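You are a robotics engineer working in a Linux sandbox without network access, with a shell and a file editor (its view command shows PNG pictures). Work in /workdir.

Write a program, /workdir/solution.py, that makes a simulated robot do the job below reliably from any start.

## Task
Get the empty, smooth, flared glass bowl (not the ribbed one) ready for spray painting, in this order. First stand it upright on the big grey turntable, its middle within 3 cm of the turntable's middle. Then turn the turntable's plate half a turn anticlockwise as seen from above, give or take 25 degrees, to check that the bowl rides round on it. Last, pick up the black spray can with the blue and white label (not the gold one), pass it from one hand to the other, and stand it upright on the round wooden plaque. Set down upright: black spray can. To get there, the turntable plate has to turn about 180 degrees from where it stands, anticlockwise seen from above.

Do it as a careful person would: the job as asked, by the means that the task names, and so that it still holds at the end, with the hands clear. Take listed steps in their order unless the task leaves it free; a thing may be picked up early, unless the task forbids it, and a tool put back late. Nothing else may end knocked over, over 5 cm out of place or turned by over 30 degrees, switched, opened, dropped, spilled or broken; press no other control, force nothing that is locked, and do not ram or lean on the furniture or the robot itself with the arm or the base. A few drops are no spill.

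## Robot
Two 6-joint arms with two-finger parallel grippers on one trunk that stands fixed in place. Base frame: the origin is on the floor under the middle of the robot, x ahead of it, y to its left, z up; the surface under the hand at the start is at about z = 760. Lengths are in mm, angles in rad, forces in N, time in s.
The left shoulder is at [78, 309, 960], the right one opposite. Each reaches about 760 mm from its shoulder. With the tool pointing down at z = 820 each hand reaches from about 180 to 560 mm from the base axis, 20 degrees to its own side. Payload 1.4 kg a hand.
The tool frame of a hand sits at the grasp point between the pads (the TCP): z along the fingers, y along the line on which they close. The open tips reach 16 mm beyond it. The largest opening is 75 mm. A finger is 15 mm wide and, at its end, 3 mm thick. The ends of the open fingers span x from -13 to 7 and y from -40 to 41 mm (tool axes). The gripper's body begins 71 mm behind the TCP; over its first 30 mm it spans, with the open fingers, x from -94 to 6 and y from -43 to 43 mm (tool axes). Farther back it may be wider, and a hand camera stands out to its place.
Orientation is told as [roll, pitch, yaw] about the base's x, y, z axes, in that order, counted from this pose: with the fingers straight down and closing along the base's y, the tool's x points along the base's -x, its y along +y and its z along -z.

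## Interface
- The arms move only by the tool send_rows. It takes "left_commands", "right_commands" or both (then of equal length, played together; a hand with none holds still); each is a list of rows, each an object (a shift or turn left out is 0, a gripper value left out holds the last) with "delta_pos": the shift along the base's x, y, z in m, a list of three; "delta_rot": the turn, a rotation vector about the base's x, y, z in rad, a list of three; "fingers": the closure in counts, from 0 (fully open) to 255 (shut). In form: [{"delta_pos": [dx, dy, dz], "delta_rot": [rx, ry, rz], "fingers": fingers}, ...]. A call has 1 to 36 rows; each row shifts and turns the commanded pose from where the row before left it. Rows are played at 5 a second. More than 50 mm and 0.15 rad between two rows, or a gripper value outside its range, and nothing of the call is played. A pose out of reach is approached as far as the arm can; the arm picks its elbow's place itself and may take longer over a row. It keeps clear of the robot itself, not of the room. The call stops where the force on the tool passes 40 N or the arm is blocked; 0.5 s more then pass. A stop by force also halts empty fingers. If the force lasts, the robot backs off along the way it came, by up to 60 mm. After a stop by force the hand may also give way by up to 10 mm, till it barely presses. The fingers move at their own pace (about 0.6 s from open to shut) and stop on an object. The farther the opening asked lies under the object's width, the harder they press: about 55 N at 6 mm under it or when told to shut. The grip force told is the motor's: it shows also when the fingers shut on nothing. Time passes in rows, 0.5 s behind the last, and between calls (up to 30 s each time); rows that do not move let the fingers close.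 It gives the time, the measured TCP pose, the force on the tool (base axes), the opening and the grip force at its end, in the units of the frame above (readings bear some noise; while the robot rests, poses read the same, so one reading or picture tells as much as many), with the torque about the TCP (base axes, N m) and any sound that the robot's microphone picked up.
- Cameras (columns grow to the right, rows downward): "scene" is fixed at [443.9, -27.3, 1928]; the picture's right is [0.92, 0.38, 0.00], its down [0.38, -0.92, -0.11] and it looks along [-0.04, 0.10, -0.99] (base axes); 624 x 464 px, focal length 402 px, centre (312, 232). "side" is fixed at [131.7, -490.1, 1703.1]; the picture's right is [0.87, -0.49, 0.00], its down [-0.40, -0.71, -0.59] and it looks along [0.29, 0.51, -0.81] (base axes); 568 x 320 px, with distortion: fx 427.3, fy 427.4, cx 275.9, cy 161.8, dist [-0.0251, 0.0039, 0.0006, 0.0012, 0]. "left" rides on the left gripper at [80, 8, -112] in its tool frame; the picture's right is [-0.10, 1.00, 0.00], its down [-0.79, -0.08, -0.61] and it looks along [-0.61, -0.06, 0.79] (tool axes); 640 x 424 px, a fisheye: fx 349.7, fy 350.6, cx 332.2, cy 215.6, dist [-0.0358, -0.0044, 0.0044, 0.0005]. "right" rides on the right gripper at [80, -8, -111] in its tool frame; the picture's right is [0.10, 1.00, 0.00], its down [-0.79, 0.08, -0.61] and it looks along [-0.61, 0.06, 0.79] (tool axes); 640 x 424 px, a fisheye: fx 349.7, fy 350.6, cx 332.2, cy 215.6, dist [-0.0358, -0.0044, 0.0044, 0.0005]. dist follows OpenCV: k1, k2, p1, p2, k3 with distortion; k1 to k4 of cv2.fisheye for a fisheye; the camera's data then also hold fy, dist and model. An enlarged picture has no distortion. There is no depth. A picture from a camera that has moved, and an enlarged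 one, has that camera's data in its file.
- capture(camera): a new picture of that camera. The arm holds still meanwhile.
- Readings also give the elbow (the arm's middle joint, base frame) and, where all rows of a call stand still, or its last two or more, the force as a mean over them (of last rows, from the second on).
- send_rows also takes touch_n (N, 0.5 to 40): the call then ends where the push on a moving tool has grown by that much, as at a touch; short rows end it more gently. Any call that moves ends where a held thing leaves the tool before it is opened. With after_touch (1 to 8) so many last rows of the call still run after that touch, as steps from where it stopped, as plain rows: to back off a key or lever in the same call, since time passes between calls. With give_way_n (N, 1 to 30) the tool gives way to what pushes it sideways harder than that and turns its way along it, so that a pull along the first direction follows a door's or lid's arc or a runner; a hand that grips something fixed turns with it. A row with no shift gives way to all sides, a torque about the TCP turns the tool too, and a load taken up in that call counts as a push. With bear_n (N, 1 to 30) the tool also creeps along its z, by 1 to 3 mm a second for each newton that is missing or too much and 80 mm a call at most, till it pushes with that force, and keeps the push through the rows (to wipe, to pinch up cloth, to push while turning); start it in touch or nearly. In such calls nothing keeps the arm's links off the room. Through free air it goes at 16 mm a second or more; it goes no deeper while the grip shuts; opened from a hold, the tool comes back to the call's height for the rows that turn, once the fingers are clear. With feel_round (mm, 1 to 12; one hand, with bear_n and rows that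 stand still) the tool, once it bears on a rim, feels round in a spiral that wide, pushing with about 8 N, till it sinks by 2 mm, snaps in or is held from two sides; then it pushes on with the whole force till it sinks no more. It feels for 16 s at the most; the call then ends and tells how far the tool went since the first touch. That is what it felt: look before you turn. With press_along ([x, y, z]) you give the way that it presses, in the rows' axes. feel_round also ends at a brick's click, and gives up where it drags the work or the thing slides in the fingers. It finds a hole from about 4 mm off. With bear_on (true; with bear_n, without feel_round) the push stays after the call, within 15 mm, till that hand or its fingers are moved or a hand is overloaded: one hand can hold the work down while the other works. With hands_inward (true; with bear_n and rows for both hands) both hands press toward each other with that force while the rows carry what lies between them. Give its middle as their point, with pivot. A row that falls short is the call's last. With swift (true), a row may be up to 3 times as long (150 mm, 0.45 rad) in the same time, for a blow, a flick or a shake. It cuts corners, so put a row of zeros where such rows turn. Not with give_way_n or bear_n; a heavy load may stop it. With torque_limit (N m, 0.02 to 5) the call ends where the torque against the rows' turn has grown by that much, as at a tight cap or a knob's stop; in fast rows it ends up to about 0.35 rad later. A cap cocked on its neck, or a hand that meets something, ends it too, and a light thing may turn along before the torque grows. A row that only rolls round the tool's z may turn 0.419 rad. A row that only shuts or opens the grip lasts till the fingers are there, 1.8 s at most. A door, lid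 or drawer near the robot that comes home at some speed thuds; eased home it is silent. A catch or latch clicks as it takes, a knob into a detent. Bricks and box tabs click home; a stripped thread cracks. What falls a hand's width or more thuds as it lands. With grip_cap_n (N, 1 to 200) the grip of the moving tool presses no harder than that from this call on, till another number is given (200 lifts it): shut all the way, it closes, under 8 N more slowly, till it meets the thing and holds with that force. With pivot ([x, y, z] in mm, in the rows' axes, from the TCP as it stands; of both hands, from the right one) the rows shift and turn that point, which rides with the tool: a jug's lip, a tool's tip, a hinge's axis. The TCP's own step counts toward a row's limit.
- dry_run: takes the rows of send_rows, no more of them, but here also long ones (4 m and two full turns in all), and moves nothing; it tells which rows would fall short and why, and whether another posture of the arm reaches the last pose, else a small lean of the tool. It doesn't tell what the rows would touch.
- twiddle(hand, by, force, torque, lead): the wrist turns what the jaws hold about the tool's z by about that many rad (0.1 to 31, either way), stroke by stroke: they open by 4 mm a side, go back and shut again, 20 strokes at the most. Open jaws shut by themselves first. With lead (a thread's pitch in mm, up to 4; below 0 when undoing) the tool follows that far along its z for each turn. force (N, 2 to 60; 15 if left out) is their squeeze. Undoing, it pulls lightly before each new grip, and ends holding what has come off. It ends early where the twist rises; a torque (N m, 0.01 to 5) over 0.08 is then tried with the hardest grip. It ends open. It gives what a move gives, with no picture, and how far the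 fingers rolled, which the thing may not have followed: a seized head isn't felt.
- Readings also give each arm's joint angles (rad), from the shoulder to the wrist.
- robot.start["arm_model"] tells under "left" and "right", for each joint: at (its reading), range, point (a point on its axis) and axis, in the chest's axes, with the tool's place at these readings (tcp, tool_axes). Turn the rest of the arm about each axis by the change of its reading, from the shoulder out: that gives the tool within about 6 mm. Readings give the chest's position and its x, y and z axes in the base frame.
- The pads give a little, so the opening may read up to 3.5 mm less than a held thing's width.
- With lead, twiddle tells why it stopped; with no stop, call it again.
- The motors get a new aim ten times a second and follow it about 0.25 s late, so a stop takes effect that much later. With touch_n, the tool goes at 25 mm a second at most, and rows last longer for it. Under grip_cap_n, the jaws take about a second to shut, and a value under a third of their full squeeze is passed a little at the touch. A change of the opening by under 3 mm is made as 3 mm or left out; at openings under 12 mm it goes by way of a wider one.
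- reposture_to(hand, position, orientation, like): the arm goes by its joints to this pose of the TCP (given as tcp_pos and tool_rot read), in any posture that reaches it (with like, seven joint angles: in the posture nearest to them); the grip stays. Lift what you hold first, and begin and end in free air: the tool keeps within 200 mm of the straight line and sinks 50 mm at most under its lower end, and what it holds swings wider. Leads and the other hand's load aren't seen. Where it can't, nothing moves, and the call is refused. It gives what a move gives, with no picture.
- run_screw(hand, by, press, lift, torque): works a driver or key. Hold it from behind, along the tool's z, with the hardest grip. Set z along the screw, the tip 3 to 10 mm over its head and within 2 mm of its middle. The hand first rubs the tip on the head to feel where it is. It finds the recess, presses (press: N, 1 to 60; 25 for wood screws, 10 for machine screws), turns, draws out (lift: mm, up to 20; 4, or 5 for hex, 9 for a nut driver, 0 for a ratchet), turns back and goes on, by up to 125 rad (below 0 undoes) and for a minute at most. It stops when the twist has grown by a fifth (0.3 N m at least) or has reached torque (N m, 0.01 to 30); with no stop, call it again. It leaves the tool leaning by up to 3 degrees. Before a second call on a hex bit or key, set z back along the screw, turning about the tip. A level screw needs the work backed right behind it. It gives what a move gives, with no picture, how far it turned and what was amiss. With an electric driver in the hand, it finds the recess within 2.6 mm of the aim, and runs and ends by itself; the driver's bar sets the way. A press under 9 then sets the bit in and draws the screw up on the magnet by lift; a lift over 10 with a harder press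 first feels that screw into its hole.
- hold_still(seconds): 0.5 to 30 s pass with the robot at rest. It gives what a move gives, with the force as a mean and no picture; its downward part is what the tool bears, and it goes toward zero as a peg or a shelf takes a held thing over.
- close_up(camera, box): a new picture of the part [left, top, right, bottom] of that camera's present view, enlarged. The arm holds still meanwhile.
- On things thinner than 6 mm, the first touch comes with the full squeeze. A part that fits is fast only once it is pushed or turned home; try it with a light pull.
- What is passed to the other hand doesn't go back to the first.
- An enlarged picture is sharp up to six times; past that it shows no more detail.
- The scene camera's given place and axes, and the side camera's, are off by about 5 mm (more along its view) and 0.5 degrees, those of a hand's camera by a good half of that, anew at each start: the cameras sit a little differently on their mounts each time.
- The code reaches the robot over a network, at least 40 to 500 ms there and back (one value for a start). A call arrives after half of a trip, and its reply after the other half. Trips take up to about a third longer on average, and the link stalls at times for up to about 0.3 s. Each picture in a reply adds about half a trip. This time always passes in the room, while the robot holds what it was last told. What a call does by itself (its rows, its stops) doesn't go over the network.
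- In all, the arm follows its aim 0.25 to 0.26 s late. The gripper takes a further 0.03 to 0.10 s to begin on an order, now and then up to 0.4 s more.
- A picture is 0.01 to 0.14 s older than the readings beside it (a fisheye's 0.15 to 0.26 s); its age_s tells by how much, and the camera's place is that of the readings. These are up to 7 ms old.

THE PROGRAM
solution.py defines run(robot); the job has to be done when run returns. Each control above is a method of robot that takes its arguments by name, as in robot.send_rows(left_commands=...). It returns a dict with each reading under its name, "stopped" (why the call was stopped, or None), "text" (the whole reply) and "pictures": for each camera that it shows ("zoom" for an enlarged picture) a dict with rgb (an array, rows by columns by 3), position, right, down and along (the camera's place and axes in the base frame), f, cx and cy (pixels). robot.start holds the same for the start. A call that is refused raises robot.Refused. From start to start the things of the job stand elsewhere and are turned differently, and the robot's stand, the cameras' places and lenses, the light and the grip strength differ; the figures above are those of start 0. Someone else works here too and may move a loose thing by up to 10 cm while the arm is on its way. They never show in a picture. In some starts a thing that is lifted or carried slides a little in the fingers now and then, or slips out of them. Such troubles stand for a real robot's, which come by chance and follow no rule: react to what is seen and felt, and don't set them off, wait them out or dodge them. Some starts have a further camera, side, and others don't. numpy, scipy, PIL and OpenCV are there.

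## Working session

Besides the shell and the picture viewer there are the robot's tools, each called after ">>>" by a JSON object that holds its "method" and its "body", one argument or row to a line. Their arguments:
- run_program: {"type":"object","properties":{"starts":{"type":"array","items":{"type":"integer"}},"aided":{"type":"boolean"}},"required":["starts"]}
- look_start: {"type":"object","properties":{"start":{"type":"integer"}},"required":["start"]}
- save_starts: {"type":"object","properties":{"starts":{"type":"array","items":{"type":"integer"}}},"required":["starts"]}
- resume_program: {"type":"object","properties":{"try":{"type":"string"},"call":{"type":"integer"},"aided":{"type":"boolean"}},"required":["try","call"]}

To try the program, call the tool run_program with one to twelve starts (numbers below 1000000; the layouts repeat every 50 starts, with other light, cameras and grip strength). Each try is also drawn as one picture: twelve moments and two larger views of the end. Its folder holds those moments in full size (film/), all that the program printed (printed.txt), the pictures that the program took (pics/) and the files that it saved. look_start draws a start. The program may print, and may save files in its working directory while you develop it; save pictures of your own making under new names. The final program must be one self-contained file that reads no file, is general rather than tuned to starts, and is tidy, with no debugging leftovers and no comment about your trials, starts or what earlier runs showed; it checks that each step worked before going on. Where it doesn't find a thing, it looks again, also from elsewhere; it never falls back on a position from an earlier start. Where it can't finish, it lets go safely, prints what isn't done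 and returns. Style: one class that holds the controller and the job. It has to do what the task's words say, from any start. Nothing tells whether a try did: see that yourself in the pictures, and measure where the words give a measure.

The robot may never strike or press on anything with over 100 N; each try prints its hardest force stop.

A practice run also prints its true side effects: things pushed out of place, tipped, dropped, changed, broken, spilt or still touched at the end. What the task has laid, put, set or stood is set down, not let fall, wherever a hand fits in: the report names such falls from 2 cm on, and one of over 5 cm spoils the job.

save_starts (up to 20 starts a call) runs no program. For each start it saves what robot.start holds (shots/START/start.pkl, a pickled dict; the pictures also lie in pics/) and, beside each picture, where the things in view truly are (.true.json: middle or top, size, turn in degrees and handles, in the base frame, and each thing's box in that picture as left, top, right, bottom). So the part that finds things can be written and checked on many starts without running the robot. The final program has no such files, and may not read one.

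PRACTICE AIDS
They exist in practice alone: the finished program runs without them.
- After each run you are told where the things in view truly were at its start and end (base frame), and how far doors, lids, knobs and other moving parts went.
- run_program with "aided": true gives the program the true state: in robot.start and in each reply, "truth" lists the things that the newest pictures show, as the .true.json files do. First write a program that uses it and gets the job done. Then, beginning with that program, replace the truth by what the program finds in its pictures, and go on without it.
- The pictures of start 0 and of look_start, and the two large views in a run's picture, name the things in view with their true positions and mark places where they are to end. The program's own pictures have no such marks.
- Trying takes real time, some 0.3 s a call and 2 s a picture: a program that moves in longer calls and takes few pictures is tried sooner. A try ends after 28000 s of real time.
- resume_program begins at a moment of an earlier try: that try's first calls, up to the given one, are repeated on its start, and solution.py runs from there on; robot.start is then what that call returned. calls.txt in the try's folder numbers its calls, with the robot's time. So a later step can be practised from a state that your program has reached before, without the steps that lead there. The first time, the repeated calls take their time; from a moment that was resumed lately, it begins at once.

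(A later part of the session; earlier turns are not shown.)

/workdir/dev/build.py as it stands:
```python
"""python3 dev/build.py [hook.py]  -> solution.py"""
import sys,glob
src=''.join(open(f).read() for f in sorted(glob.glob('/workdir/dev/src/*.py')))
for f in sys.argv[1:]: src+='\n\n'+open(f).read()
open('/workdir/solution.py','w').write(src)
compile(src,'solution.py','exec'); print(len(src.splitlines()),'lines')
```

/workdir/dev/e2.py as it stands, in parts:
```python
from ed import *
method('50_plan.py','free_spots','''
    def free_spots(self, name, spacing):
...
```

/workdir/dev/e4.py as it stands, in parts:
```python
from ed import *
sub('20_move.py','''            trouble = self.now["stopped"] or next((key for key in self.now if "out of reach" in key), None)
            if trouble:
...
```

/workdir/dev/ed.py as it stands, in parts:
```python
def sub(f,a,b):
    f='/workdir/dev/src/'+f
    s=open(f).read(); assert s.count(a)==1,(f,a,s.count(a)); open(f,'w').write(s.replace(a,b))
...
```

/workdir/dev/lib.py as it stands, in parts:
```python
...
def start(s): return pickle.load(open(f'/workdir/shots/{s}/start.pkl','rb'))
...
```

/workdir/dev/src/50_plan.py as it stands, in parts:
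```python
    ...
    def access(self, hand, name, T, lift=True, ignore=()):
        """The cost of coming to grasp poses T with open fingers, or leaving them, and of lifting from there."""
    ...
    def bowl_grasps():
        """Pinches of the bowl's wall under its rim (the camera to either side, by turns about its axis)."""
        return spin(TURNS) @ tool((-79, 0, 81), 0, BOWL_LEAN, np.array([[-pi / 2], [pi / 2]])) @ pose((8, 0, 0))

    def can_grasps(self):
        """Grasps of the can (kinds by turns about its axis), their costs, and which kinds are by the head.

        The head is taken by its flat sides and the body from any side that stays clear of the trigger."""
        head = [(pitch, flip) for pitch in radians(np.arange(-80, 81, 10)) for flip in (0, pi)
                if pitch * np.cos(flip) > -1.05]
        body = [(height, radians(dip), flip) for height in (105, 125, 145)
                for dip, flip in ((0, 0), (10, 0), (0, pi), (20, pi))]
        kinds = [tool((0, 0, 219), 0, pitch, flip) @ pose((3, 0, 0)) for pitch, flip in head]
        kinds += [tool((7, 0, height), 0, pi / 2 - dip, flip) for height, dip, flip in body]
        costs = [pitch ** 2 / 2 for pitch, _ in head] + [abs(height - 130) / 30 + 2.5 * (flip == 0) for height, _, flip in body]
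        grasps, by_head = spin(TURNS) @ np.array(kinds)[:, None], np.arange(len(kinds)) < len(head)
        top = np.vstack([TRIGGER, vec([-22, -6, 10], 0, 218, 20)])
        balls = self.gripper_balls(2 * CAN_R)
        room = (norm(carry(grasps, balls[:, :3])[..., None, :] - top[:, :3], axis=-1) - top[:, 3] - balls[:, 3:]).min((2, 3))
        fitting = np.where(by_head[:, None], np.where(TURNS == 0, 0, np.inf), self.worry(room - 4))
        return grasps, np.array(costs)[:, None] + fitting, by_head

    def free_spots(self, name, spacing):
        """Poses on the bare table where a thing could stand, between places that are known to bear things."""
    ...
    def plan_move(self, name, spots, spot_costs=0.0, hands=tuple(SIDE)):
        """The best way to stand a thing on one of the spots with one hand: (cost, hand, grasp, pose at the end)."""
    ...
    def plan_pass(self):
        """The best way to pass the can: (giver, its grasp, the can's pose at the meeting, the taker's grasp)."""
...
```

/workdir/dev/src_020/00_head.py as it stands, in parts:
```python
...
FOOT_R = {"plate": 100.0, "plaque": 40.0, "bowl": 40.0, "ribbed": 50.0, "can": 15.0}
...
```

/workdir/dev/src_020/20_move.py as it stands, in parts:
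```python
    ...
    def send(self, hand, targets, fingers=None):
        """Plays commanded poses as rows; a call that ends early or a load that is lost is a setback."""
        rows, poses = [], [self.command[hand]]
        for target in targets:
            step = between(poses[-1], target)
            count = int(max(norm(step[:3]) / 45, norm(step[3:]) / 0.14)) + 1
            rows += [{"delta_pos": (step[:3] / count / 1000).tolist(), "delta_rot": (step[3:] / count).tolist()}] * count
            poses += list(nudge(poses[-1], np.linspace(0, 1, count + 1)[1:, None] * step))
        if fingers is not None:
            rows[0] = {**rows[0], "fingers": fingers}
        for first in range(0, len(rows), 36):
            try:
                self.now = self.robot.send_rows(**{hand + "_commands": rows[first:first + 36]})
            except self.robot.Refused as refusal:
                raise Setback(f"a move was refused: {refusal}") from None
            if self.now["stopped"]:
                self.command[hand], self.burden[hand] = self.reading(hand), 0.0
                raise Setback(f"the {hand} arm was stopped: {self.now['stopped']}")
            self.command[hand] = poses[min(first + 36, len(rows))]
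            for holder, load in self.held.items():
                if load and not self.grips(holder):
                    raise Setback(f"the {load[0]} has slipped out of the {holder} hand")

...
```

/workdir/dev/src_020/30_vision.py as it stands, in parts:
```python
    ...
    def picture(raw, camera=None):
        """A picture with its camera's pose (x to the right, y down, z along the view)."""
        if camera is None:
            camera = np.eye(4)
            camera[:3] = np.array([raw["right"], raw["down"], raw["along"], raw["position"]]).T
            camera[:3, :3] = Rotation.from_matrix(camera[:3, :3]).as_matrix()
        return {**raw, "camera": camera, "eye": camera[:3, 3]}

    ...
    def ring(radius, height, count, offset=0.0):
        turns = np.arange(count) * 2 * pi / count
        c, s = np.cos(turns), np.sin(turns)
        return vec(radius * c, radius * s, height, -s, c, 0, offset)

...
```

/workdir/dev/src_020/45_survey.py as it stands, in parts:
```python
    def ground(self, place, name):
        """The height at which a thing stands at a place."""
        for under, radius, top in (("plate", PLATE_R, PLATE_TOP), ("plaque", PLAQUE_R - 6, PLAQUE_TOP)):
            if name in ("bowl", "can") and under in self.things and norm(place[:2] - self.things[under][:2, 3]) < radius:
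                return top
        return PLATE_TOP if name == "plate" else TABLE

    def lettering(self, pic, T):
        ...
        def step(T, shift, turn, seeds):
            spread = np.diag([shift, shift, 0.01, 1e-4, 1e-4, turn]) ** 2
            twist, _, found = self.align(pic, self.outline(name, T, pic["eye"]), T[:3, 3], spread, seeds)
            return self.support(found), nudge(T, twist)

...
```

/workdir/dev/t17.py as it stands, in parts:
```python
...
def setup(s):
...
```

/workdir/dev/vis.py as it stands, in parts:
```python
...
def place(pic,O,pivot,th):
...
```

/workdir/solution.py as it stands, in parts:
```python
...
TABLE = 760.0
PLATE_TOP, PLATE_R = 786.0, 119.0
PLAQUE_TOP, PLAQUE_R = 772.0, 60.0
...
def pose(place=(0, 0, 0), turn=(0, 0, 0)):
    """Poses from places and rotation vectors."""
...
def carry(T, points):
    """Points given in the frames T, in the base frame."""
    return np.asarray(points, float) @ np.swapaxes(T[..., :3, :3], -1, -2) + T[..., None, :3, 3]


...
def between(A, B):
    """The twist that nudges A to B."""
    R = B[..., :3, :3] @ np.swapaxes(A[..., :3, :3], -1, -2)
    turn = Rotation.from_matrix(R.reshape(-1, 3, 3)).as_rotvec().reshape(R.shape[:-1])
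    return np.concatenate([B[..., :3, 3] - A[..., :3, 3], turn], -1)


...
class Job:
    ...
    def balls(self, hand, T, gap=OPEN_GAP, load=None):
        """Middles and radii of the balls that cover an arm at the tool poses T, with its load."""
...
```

```bash
cd /workdir; cat dev/src/60_job.py; cat dev/hook.py; cat dev/ed.py
```

```text
    # ------------------------------------------------------------------ handling things

    def take(self, hand, name, grasp):
        """Brings a hand to a grasp, guided by its camera, and shuts it."""
        goal = self.things[name] @ grasp
        self.set_gap(hand, OPENING[name])
        self.travel(hand, backed(goal, STANDOFF[name]))
        self.engaged[hand] = name
        for share, doubt in ((1, 30), (0.6, 12), (0, 4.5)):
            stop = backed(goal, share * STANDOFF[name])
            self.settle(hand, stop, 8, tries=1)
            if not self.sight(hand, name, doubt) and share:
                raise Setback(f"the {name} is not where it was seen")
            self.settle(hand, stop, 4 if share == 1 else 2.5)
        if norm(between(self.where(hand), goal)[:3]) > 8:
            raise Setback(f"the {hand} hand does not get to the {name}")
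        self.set_gap(hand, 0)
        width = 4 if name == "bowl" else 2 * (CAN_R if grasp[2, 3] < CAN_SHOULDER else HEAD_Y)
        if not max(width - 6, 0.8) < self.gap(hand) < width + 6:
            raise Setback(f"the fingers did not close well on the {name}")
        self.held[hand] = (name, inv(self.where(hand)) @ self.things[name])

    def load_pose(self, hand):
        return self.where(hand) @ self.held[hand][1]

    def level(self, hand, place, within=4):
        """Measures how the load sits, and brings it upright to a place, turned a little if the arm needs that."""
        self.sight_load(hand)
        load, turns = self.held[hand], np.linspace(-0.3, 0.3, 7)
        goals = upright(place, self.load_pose(hand)) @ spin(turns) @ inv(load[1])
        room = self.room(hand, goals, self.gap(hand), load, ("table", *WORK))
        self.settle(hand, goals[np.argmax(np.minimum(room, 8) - 20 * np.abs(turns))], within)

    def lift(self, hand):
        """Takes up the load's weight and brings it, upright, to its carrying height."""
        name, place = self.held[hand][0], self.load_pose(hand)[:3, 3]
        height = max(self.ground(place, name) + CARRY_HEIGHT[name] - place[2], 0)
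        above = raised(self.where(hand), height)
        self.bear(hand, WEIGHT[name])
        self.settle(hand, above, 6, speed=6)
        self.level(hand, place + height * UP)

    def bring(self, hand, spot):
        """Carries the load, low and upright, to above a spot, in legs that make up for its sliding in the fingers."""
        name, seat = self.held[hand]
        way = self.carry_way(hand, (name, seat), self.where(hand), spot)
        if way is None:
            raise Setback(f"there is no clear way for the {name}")
        for steps in np.array_split(np.arange(1, len(way)), len(way) // 8 + 1):
            if steps[0] > 1:
                self.sight_load(hand)
            leg = way[steps[0] - 1:steps[-1] + 1] @ seat @ inv(self.held[hand][1])
            self.settle(hand, leg[0], 9, tries=1)
            self.follow(hand, leg, 15)

    def set_down(self, hand, place):
        """Stands the load, which is above a place, on it and lets go."""
        self.level(hand, place + 12 * UP, 3)
        self.glide(hand, raised(self.where(hand), place[2] - self.load_pose(hand)[2, 3]), 3)
        self.let_go(hand)

    def let_go(self, hand):
        """Hands the load's weight over to what is under it, and draws the hand back. A load that sinks on is kept."""
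        name, start = self.held[hand][0], self.where(hand)
        self.relax(hand)
        if self.relax(hand) > 10:
            self.burden[hand] = WEIGHT[name]
            self.glide(hand, raised(start, 12), 5)
            raise Setback(f"nothing bears the {name} here")
        self.disown(hand)
        self.back_off(hand)

    def disown(self, hand):
        """Notes that a hand's load now stands under where it was held."""
        name, T = self.held[hand][0], self.load_pose(hand)
        self.things[name] = upright((*T[:2, 3], self.ground(T[:3, 3], name)), T)
        self.held[hand] = None

    def back_off(self, hand):
        """Opens a hand that is at a thing and draws it back without brushing the thing."""
        name, here = self.engaged[hand], self.where(hand)
        self.held[hand] = None
        if name in OPENING:
            self.set_gap(hand, OPENING[name])
        self.engaged[hand] = None
        if name in OPENING:
            self.bear(hand, 0)
            self.settle(hand, here, 2.5, tries=2)
            self.glide(hand, backed(here, STANDOFF[name]), 9)
        elif name:
            self.bear(hand, 0)
            self.glide(hand, raised(here, 35), 9)

    def has_moved(self, name):
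        """Looks whether a thing has been moved, and notes where to. One that is hidden counts as unmoved."""
        T = self.locate(self.scene_picture(without_can=True), name)
        if T is None or not 6 < norm(T[:2, 3] - self.things[name][:2, 3]) < 130:
            return False
        self.things[name] = T
        return True

    def deliver(self, hand, under):
        """Stands the load on the plate or the plaque, following this if it is moved meanwhile."""
        self.has_moved(under)
        for _ in range(4):
            place = self.things[under] if under == "plate" else self.can_spot()
            spot = self.landing(hand, self.held[hand], self.where(hand), place)
            if spot is None:
                break
            self.bring(hand, spot)
            if self.sight(hand, under, 20) or not self.has_moved(under):
                return self.set_down(hand, spot[:3, 3])
        raise Setback(f"the {hand} hand cannot bring the {self.held[hand][0]} to the {under}")

    def put_aside(self, hand):
        """Stands a hand's load on a free spot of the table nearby, or else right where it is."""
        name = self.held[hand][0]
        self.lift(hand)
        here, spots = self.load_pose(hand)[:3, 3], self.free_spots(name, 20)
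        for place in spots[np.argsort(norm(spots[:, :3, 3] - here, axis=1))[:60:12]]:
            spot = self.landing(hand, self.held[hand], self.where(hand), place)
            if spot is not None:
                self.bring(hand, spot)
                return self.set_down(hand, spot[:3, 3])
        self.set_down(hand, vec(*here[:2], self.ground(here, name)))

    def clear_hands(self):
        """Empties both hands without letting anything fall, and parks the arms."""
        for hand in SIDE:
            if self.held[hand] and not self.grips(hand):
                self.disown(hand)
                self.burden[hand] = 0.0
        if all(self.held.values()):
            self.bear(self.giver, WEIGHT["can"])
            self.back_off(OTHER[self.giver])
        for hand in sorted(SIDE, key=lambda hand: bool(self.held[hand])):
            if self.held[hand]:
                self.park(OTHER[hand])
                self.put_aside(hand)
            self.back_off(hand)
        for hand in SIDE:
            self.park(hand)

    # ------------------------------------------------------------------ the job

    def find(self, name):
        """Finds a thing with the scene camera, or else with a hand's. The can may cover the plaque."""
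        T = self.locate(self.overview, name)
        around = [self.things[name][:3, 3]] if name in self.things else []
        if T is None and name == "plaque" and "can" in self.things and norm(self.things["can"][:3, 3] - around) < 50:
            T = self.things[name]
        for place, hand in itertools.product(around + [(450, 150, TABLE), (450, -250, TABLE)], SIDE):
            if T is None:
                self.look_at(hand, np.array(place) + [(0, 0, 0), (80, 0, 0), (-80, 0, 0), (0, 80, 0), (0, -80, 0)])
                T = self.locate(self.hand_picture(hand), name)
                self.park(hand)
        if T is None:
            raise Setback(f"the {name} is nowhere to be seen")
        self.things[name] = T

    def find_tick(self):
        """Finds the direction of the plate's tick with the scene camera, or else with a hand's."""
        plate = self.things["plate"]
        pic = self.close_up(plate[:3, 3], 130)
        tick = self.tick_angle(pic) if pic else None
        for hand, side in itertools.product(("right", "left"), (1, -1)):
            if tick is None:
                self.look_at(hand, plate[:3, 3] + side * self.ring(100, 0, 12)[:7, :3])
                self.sight(hand, "plate")
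                tick = self.tick_angle(self.hand_picture(hand))
                self.park(hand)
        if tick is None:
            raise Setback("the plate's tick does not show")
        return tick

    def survey(self):
        """Finds the job's things and how far the plate has turned."""
        self.overview = self.scene_picture()
        if not self.things:
            self.locate_slab(self.overview)
            for score, T in self.ring_places(self.overview, "ribbed")[:1]:
                if score > 0.68:
                    self.things["ribbed"] = T
        for name in WORK:
            self.find(name)
        feet = [carry(T, self.ring(FOOT_R[name], 0, 12)[:, :3])[:, :2] for name, T in self.things.items()]
        self.footing = np.vstack([self.footing, *feet])
        tick = self.find_tick()
        if self.first_tick is None:
            self.first_tick = tick
        self.turned = wrap(tick - self.first_tick - 2) + 2

    def place_bowl(self):
        """Stands the bowl on the plate, or first where a hand that reaches the plate can take it."""
        plate = self.things["plate"]
        cost, hand, grasp, spot = self.plan_move("bowl", plate[None])
        direct = cost < 3
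        if not direct:
            spots, grasps = self.free_spots("bowl", 30), self.bowl_grasps()
            onward = np.min([self.access(h, "bowl", spots[:, None, None] @ grasps).min((1, 2))
                             + self.access(h, "bowl", plate @ grasps, ignore=("plate",)).min() for h in SIDE], 0)
            away = norm(spots[:, :2, 3] - self.things["bowl"][:2, 3], axis=1)
            staged = self.plan_move("bowl", spots, onward + norm(spots[:, :2, 3] - plate[:2, 3], axis=1) / 150
                                    + 10 * (away < 50))
            direct = cost <= staged[0]
            if not direct:
                cost, hand, grasp, spot = staged
        if hand is None:
            raise Setback("neither hand can move the bowl")
        self.take(hand, "bowl", grasp)
        self.lift(hand)
        if direct:
            self.deliver(hand, "plate")
        else:
            self.bring(hand, spot)
            self.sight(hand)
            self.set_down(hand, spot[:3, 3])

    def turn_plate(self):
        """Gives the plate one stroke with shut fingertips near its rim."""
        hand, way = self.plan_stroke(pi - self.turned)
        self.set_gap(hand, 0)
        self.travel(hand, raised(way[0], 35))
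        self.engaged[hand] = "plate"
        if not self.sight(hand, "plate"):
            raise Setback("the plate is not where it was seen")
        self.settle(hand, raised(way[0], 10), 3)
        self.glide(hand, way[0], 4)
        self.bear(hand, -PRESS)
        self.follow(hand, way, 8)
        self.back_off(hand)

    def move_can(self):
        """Takes the can, passes it to the other hand unless that is done, and stands it on the plaque."""
        if self.receiver:
            _, hand, grasp, _ = self.plan_move("can", self.can_spot()[None], hands=[self.receiver])
            if hand:
                self.take(hand, "can", grasp)
                self.lift(hand)
                return self.deliver(hand, "plaque")
        self.giver, grasp, meeting, taking = self.plan_pass()
        giver, taker = self.giver, OTHER[self.giver]
        self.take(giver, "can", grasp)
        self.lift(giver)
        self.bring(giver, raised(meeting, -CARRY_HEIGHT["can"]))
        self.level(giver, meeting[:3, 3])
        self.things["can"] = self.load_pose(giver)
        self.take(taker, "can", taking)
        self.bear(giver, WEIGHT["can"] / 2)
        self.bear(taker, WEIGHT["can"])
        self.bear(giver, 0)
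        self.receiver = taker
        self.back_off(giver)
        self.park(giver)
        self.level(taker, meeting[:3, 3])
        self.deliver(taker, "plaque")

    def steps_left(self):
        """What is still to do, in order, as (description, step)."""
        def off(name, T):
            return norm(self.things[name][:2, 3] - T[:2, 3])

        seen = self.first_tick is not None
        steps = [("the bowl is not on the turntable's middle", self.place_bowl,
                  seen and off("bowl", self.things["plate"]) < 21),
                 ("the plate has not made its half turn", self.turn_plate, abs(self.turned - pi) < radians(11)),
                 ("the can is not passed over and stood on the plaque", self.move_can,
                  self.receiver and off("can", self.can_spot()) < 19 and lean(self.things["can"]) < 0.2)]
        return [(text, step) for text, step, done in steps if not done]

    def run(self):
        """Looks, does the first step that is still due, and looks again, till all is done."""
        for hand in SIDE:
            self.fit_mount(hand, self.robot.start["pictures"][hand])
        setbacks = []
        for rounds_left in range(ROUNDS, 0, -1):
            try:
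                self.clear_hands()
                if len(setbacks) > 3 and len(set(setbacks[-4:])) == 1:
                    break
                self.survey()
                steps = self.steps_left()
                if not steps or rounds_left <= 3:
                    break
                for hand in SIDE:
                    if not self.sightings[hand]:
                        self.calibrate(hand)
                        self.park(hand)
                steps[0][1]()
                setbacks.clear()
            except Setback as setback:
                setbacks.append(str(setback))
                print(f"Setback: {setback}.")
        undone = "; ".join(text for text, _ in self.steps_left())
        print(f"Not done: {undone}." if undone else "Done.")


def run(robot):
    Job(robot).run()
import pickle, traceback, builtins
np.set_printoptions(precision=1,suppress=True,linewidth=220)
NM={'plate':'turntable plate','plaque':'round wooden plaque','bowl':'flared bowl','can':'black spray paint can'}
def tw(t): return f'{t[:3]} {np.degrees(t[3:])}'
class Spy:
    def __init__(s,r): s.r=r; s.start=r.start; s.Refused=r.Refused; s.n=0; s.truth={}; s.last=None
    def __getattr__(s,k):
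        f=getattr(s.r,k)
        def g(**kw):
            s.n+=1; o=f(**kw); s.last=o
            if o.get('pictures') and o.get('truth'): s.fresh={t['name']:t for t in o['truth']}; s.truth.update(s.fresh)
            return o
        return g
class Dev(Job):
    def __init__(s,r):
        super().__init__(Spy(r)); s.out=open('log.txt','w'); s.last_align=None; globals()['print']=s.say; s.dump=[]
    def say(s,*a): s.log('SAY',*a); builtins.print(str(a[0])[:150],*a[1:])
    def log(s,*a): builtins.print(f'#{s.robot.n} t{s.now["time_s"]:.0f}',*a,file=s.out,flush=True)
    def tr(s,name,T):
        t=s.robot.truth.get(NM.get(name))
        if not t: return ''
        h={'bowl':47,'can':113.5,'plaque':6,'plate':-4}[name]
        return f'| vs true {carry(T,[(0,0,h)])[0]-t["centre"]} tilt {np.degrees(lean(T)):.1f}/{t.get("tilt")} z{t.get("foot_top_z",[0])[0]}'+(f' dyaw {np.degrees(wrap(heading_of(T)-radians(t["yaw"]))):.0f}' if name=='can' else '')
    def send(s,hand,targets,fingers=None,**kw):
        before=s.reading(hand); r=None; aim=getattr(s,'aim',None); s.aim=None
        try: super().send(hand,targets,fingers)
        except Setback as e: r=str(e); raise
        finally:
            o=s.now; q=s.joints(hand,s.reading(hand)); lead=s.joints(hand,targets[-1])-q; k=s.sag(hand,q,1.0)/FRICTION
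            if len(targets)>1 or r or norm(between(before,s.reading(hand))[:3])>1.5:
                s.log(f'  {hand[0]} {len(targets)}r',f'f{fingers}' if fingers is not None else '','at',s.reading(hand)[:3,3].round(),'miss '+tw(between(aim,s.reading(hand))) if aim is not None else 'moved '+tw(between(before,s.reading(hand))),f'B{s.burden[hand]:.1f}/{(lead/FRICTION)@k/(k@k):.1f}','F',np.array(o[hand+'_force']).round(),'w',o[hand+'_grip_width'],r or '',{k:v for k,v in o.items() if not k.startswith(('left_','right_','chest','left joints','right joints')) and k not in('time_s','text','pictures','stopped','truth')} or '')
    def drive(s,hand,targets,burden=None):
        s.aim=targets[-1]; super().drive(hand,targets,burden)
    def align(s,pic,outline,pivot,spread,seeds=1500):
        r=super().align(pic,outline,pivot,spread,seeds); s.aligns=getattr(s,'aligns',[])[-3:]+[(pic,outline,pivot,r)]; return r
    def draw(s,tag,k):
        im=None
        for pic,outline,pivot,(t,_,found) in s.aligns[-k:]:
            if im is None:
                im=(255*(pic['rgb']/255.)**0.8).astype(np.uint8); im[pic['hidden']]//=2
                for u,v in s.drawn(pic,outline,pivot,np.zeros((1,6)))[0][0]:
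                    if abs(u)+abs(v)<4000: cv2.circle(im,(int(u),int(v)),1,(0,90,255),-1)
            for (u,v),f in zip(s.drawn(pic,outline,pivot,t[None])[0][0],found):
                if abs(u)+abs(v)<4000: cv2.circle(im,(int(u),int(v)),1,(0,200,0) if f>0.5 else (255,0,0),-1)
        cv2.putText(im,f'{s.robot.n} {tag}',(5,18),0,0.6,(255,0,255),2); cv2.imwrite(f'v{s.robot.n:03d}.jpg',im[:,:,::-1])
    def hand_picture(s,hand):
        pic=super().hand_picture(hand)
        s.dump.append((s.robot.n,hand,{k:v for k,v in s.now.items() if k not in('pictures','text')},{k:v for k,v in pic.items() if k not in('rgb','edges','hidden')},dict(s.things),dict(s.held),dict(s.mount),{h:list(v) for h,v in s.sightings.items()},dict(s.robot.truth)))
        return pic
    def sight(s,hand,focus=None,*a):
        T=s.where(hand); ok=super().sight(hand,focus,*a); r=s.support(s.aligns[-1][3][2])
        s.log(f"SIGHT {hand} {focus} sup {r:.2f}{'' if ok else ' REJECTED'} change",tw(between(T,s.where(hand))),'err',tw(s.error(hand,s.reading(hand))),s.tr(focus,s.things[focus]) if focus else ''); s.draw(f'{hand} {focus} {r:.2f}',2 if focus else 1); return ok
    def sight_load(s,hand,**kw):
        n,a=s.held[hand]; super().sight_load(hand); r=s.support(s.aligns[-1][3][2]); T=s.where(hand)
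        s.log(f'LOAD {hand} {n} sup {r:.2f} change',tw(between(T@a,T@s.held[hand][1])),s.tr(n,T@s.held[hand][1])); s.draw(f'{hand} load {r:.2f}',2); return r
    def inspect(s,name,T):
        r=super().inspect(name,T); s.log(f'INSPECT {name} sup {r[0]:.2f} at',r[1][:3,3],s.tr(name,r[1])); return r
    def steps_left(s):
        r=super().steps_left(); s.log(f'TURN {np.degrees(s.turned):.1f} true',s.robot.truth.get('turntable plate',{}).get('now'),'left',len(r)); return r
def traced(name):
    def f(s,*a,**k):
        s.log(name.upper(),*[x if isinstance(x,str) else (f'{x[:3,3]}z{x[:3,2]*10}' if getattr(x,'shape',0)==(4,4) else '') for x in a]); return getattr(Job,name)(s,*a,**k)
    setattr(Dev,name,f)
for n in 'take relax lift bring set_down let_go survey place_bowl turn_plate move_can deliver calibrate'.split():
    if hasattr(Job,n): traced(n)
def run(robot):
    j=Dev(robot)
    try: j.run()
    except Exception: j.log(traceback.format_exc()); builtins.print(traceback.format_exc()[-300:])
    pickle.dump(j.dump,open('dump.pkl','wb'))
def sub(f,a,b):
    f='/workdir/dev/src/'+f
    s=open(f).read(); assert s.count(a)==1,(f,a,s.count(a)); open(f,'w').write(s.replace(a,b))
def method(f,name,new):
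    """replace a whole method (with its decorator) by new text"""
    import re
    f='/workdir/dev/src/'+f; s=open(f).read()
    m=re.search(r'(    @staticmethod\n)?    def '+name+r'\(.*?\n(?=\n    (def|@|#)|\n\ndef |\n*\Z)',s,re.S); assert m,(f,name)
    open(f,'w').write(s[:m.start()]+new.lstrip('\n')+s[m.end():])
```

```bash
cd /workdir/dev; cat > /tmp/e.py <<'EOF'
import sys; sys.path.insert(0,'/workdir/dev')
from ed import *
sub('20_move.py','''            rows += [{"delta_pos": (step[:3] / count / 1000).tolist(), "delta_rot": (step[3:] / count).tolist()}] * count
''','''            row = {"delta_pos": (step[:3] / count / 1000).tolist(), "delta_rot": (step[3:] / count).tolist()}
            rows += [row] * count
''')
sub('45_survey.py','''        for under, radius, top in (("plate", PLATE_R, PLATE_TOP), ("plaque", PLAQUE_R - 6, PLAQUE_TOP)):
            if name in ("bowl", "can") and under in self.things and norm(place[:2] - self.things[under][:2, 3]) < radius:
                return top
        return PLATE_TOP if name == "plate" else TABLE
''','''        if name in ("plate", "plaque"):
            return PLATE_TOP if name == "plate" else TABLE
        for under, radius, top in (("plate", PLATE_R, PLATE_TOP), ("plaque", PLAQUE_R - 6, PLAQUE_TOP)):
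            if under in self.things and norm(place[:2] - self.things[under][:2, 3]) < radius:
                return top
        return TABLE
''')
sub('50_plan.py','''        costs = [pitch ** 2 / 2 for pitch, _ in head] + [abs(height - 130) / 30 + 2.5 * (flip == 0) for height, _, flip in body]
''','''        costs = [pitch ** 2 / 2 for pitch, _ in head]
        costs += [abs(height - 130) / 30 + 2.5 * (flip == 0) for height, _, flip in body]
''')
sub('50_plan.py','''        room = (norm(carry(grasps, balls[:, :3])[..., None, :] - top[:, :3], axis=-1) - top[:, 3] - balls[:, 3:]).min((2, 3))
''','''        apart = norm(carry(grasps, balls[:, :3])[..., None, :] - top[:, :3], axis=-1)
        room = (apart - top[:, 3] - balls[:, 3:]).min((2, 3))
''')
import glob,re
fs=sorted(glob.glob('/workdir/dev/src/*.py'))
for i,f in enumerate(fs):
    s=open(f).read().strip('\n')+'\n'
    open(f,'w').write(('\n' if i else '')+s)
EOF
python3 /tmp/e.py; cd /workdir; python3 dev/build.py; awk 'length>120{print FILENAME": "FNR}' solution.py; grep -n -B2 -- '# -------' solution.py | head -70; grep -n 'ground(' solution.py; python3 - <<'EOF'
import re
s=open('/workdir/solution.py').read()
for m in re.finditer(r'\n\n\n    ',s): print('double blank in class at',s[:m.start()].count('\n'))
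EOF
```

```text
1469 lines
156-        self.turned = 0.0
157-
158:    # ------------------------------------------------------------------ the arms
--
255-        return read
256-
257:    # ------------------------------------------------------------------ room to move
--
423-        return None
424-
425:    # ------------------------------------------------------------------ moving
--
549-            self.travel(hand, goal)
550-
551:    # ------------------------------------------------------------------ pictures
--
703-        return float(found[shown].mean()) if shown.sum() >= max(12, 0.15 * len(found)) else 0.0
704-
705:    # ------------------------------------------------------------------ the hand cameras
--
804-            self.sight(hand)
805-
806:    # ------------------------------------------------------------------ the scene camera
--
985-        return turns[redness.argmax()] if redness.max() > 0.06 else None
986-
987:    # ------------------------------------------------------------------ choosing grasps
--
1169-        raise Setback("neither hand can reach the plate's rim")
1170-
1171:    # ------------------------------------------------------------------ handling things
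--
1312-            self.park(hand)
1313-
1314:    # ------------------------------------------------------------------ the job
909:    def ground(self, place, name):
947:        rise = self.ground(T[:3, 3], name) - T[2, 3]
954:            support, T = self.inspect(name, upright((x, y, self.ground(place, name)), self.things[name]))
1207:        height = max(self.ground(place, name) + CARRY_HEIGHT[name] - place[2], 0)
1246:        self.things[name] = upright((*T[:2, 3], self.ground(T[:3, 3], name)), T)
1295:        self.set_down(hand, vec(*here[:2], self.ground(here, name)))
```

```bash
cd /workdir; cat dev/t24.py | head -60; ls dev; ls | head -30; ls runs 2>/dev/null | tail -5
```

```text
from t17 import *
import copy
def setpose(j,h,P):
    j.now=dict(j.now); j.now[h+'_tcp_pos']=P[:3,3]; j.now[h+'_tool_rot']=Rotation.from_matrix((P@FINGERS_DOWN)[:3,:3]).as_euler('xyz')
rng=np.random.default_rng(1)
for s in map(int,sys.argv[1:]):
    j=setup(s); j.overview=j.picture(j.robot.start['pictures']['scene']); j.overview['rgb']=np.full_like(j.overview['rgb'],200)
    j.footing=np.vstack([carry(T, j.ring(FOOT_R[name], 0, 12)[:, :3])[:, :2] for name, T in j.things.items()])
    t0=time.time(); c,h,g,e=j.plan_move('bowl',j.things['plate'][None]); out=f'{s:2d} bowl {c:.1f} {h} {len(j.free_spots("bowl",30))}'
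    j.things['bowl']=j.things['plate'].copy(); t0=time.time()
    try:
        h,a,m,b=j.plan_pass(); out+=f' | n{len(j.free_spots("can",45))} {h} {j.plan_cost:.1f} {desc(a)} -> {desc(b)} at {m[:3,3]} {time.time()-t0:.1f}s'
        t=OTHER[h]; ok=0
        for k in range(4):
            seat=inv(b)@pose(rng.normal(size=3)*[3,3,4],rng.normal(size=3)*[0.025,0.025,0.03])
            ok+=j.landing(t,('can',seat),nudge(m,np.r_[rng.normal(size=3)*4,0,0,rng.normal()*0.04])@inv(seat),j.can_spot()) is not None
        out+=f' land {ok}/4'
    except Setback as e: out+=' | '+str(e)
    print(out,flush=True)
build.py
e1.py
e2.py
e3.py
e4.py
ed.py
h_collect.py
h_lead.py
h_probe.py
hook.py
lib.py
mont.py
p2.py
p3.py
p4.py
probe_base.py
replay.py
src
src_015
src_018
src_020
st1.py
st2.py
st3.py
summary.py
t1.py
t10.py
t11.py
t12.py
t13.py
t14.py
t15.py
t16.py
t17.py
t17b.py
t18.py
t19.py
t2.py
t20.py
t21.py
t22.py
t23.py
t24.py
t25.py
t26.py
t27.py
t28.py
t3.py
t4.py
t5.py
t6.py
t7.py
t8.py
t9.py
vis.py
dev
pics
runs
shots
solution.py
start0
tmp
020_start73
020_start74
020_start75
020_start76
020_start77
```

```bash
cd /workdir; cat dev/t17.py; python3 - <<'EOF'
import sys; sys.path.insert(0,'/workdir')
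import solution as S, numpy as np, scipy
print(scipy.__version__)
try: print(S.pose(np.zeros((0,3))).shape)
except Exception as e: print('ERR',e)
try: print(S.between(np.zeros((0,4,4)),np.zeros((0,4,4))).shape)
except Exception as e: print('ERR',e)
EOF
```

```text
import sys,glob,pickle,numpy as np,time
exec(''.join(open(f).read() for f in sorted(glob.glob('/workdir/dev/src/[0-5]*.py'))))
import lib
np.set_printoptions(precision=0,suppress=True,linewidth=200)
class R: pass
def setup(s):
    r=R(); r.start=dict(lib.start(s)); T=lib.truth(s)
    for h in SIDE:
        P=Job.chain(h,[1.25*SIDE[h],-0.35,1.65,1.25,0,0])[0]
        r.start[h+'_tcp_pos']=P[:3,3]; r.start[h+'_tool_rot']=Rotation.from_matrix((P@FINGERS_DOWN)[:3,:3]).as_euler('xyz')
    j=Job(r); tt=np.array(T['turntable']['top']); a=radians(T['turntable']['yaw']+90)
    at=lambda n:pose([*T[n]['centre'][:2],760])
    j.things={'plate':pose(tt),'plaque':at('round wooden plaque'),'bowl':at('flared bowl'),'can':at('black spray paint can')@spin(radians(T['black spray paint can']['yaw'])),'ribbed':pose(tt+spin(a)[:3,:3]@[10,544,-26])}
    return j
def desc(g): return f'h{g[2,3]:.0f} tilt{np.degrees(np.arccos(-g[2,2])):.0f} cam{"up" if g[2,0]>0.1 else "dn"}'
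if __name__=='__main__':
  for s in map(int,sys.argv[1:]) if len(sys.argv)>1 else range(40):
    j=setup(s); t0=time.time(); out=f'{s:2d} '
    c,h,g,e=j.plan_move('bowl',j.things['plate'][None]); out+=f'bowl {c:.1f} {h} {time.time()-t0:.1f}s'
    j.things['bowl']=j.things['plate'].copy(); t0=time.time()
    try:
        h,W=j.plan_stroke(pi); out+=f' | turn {h} {j.plan_cost:.1f} n{len(W)} tilt{np.degrees(np.arccos(-W[0,2,2])):.0f} {time.time()-t0:.1f}s'
    except Setback as e: out+=' | '+str(e)
    t0=time.time()
    try:
        h,a,m,b=j.plan_pass(); out+=f' | can {h} {j.plan_cost:.1f} {desc(a)} -> {desc(b)} at {m[:2,3]} {time.time()-t0:.1f}s'
    except Setback as e: out+=' | '+str(e)
    print(out,flush=True)
1.16.1
(0, 4, 4)
(0, 6)
```

```bash
cd /workdir/dev; sed -i 's/ {j.plan_cost:.1f}//g' t17.py t24.py; cat > t29.py <<'EOF'
from t17 import *
import traceback
j=setup(3); j.overview=j.picture(j.robot.start['pictures']['scene'])
j.footing=np.vstack([carry(T, j.ring(FOOT_R[name], 0, 12)[:, :3])[:, :2] for name, T in j.things.items()])
j.free_spots=lambda n,s: np.zeros((0,4,4))
try:
    print(j.plan_move('bowl',np.zeros((0,4,4)),np.zeros(0)))
except Exception: traceback.print_exc()
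try:
    spots=np.zeros((0,4,4)); grasps=j.bowl_grasps()
    print(j.access('left','bowl',spots[:,None,None]@grasps).min((1,2)))
except Exception: traceback.print_exc()
try:
    j.things['bowl']=j.things['plate'].copy()
    print(j.plan_pass()[0])
except Exception: traceback.print_exc()
del j.free_spots
j.footing=np.array([[0,0],[1,0],[0,1.]])
try: print(j.free_spots('can',20).shape)
except Exception: traceback.print_exc()
EOF
python3 t29.py 2>&1 | tail -40
```

```text
numpy/_core/fromnumeric.py:3860: RuntimeWarning: Mean of empty slice.
  return _methods._mean(a, axis=axis, dtype=dtype,
numpy/_core/_methods.py:144: RuntimeWarning: invalid value encountered in divide
  ret = ret.dtype.type(ret / rcount)
(inf, None, None, None)
[]
left
(0, 4, 4)
```

```bash
cd /workdir; cp -r dev/src dev/src_021; python3 dev/build.py dev/hook.py
```

```text
1541 lines
```

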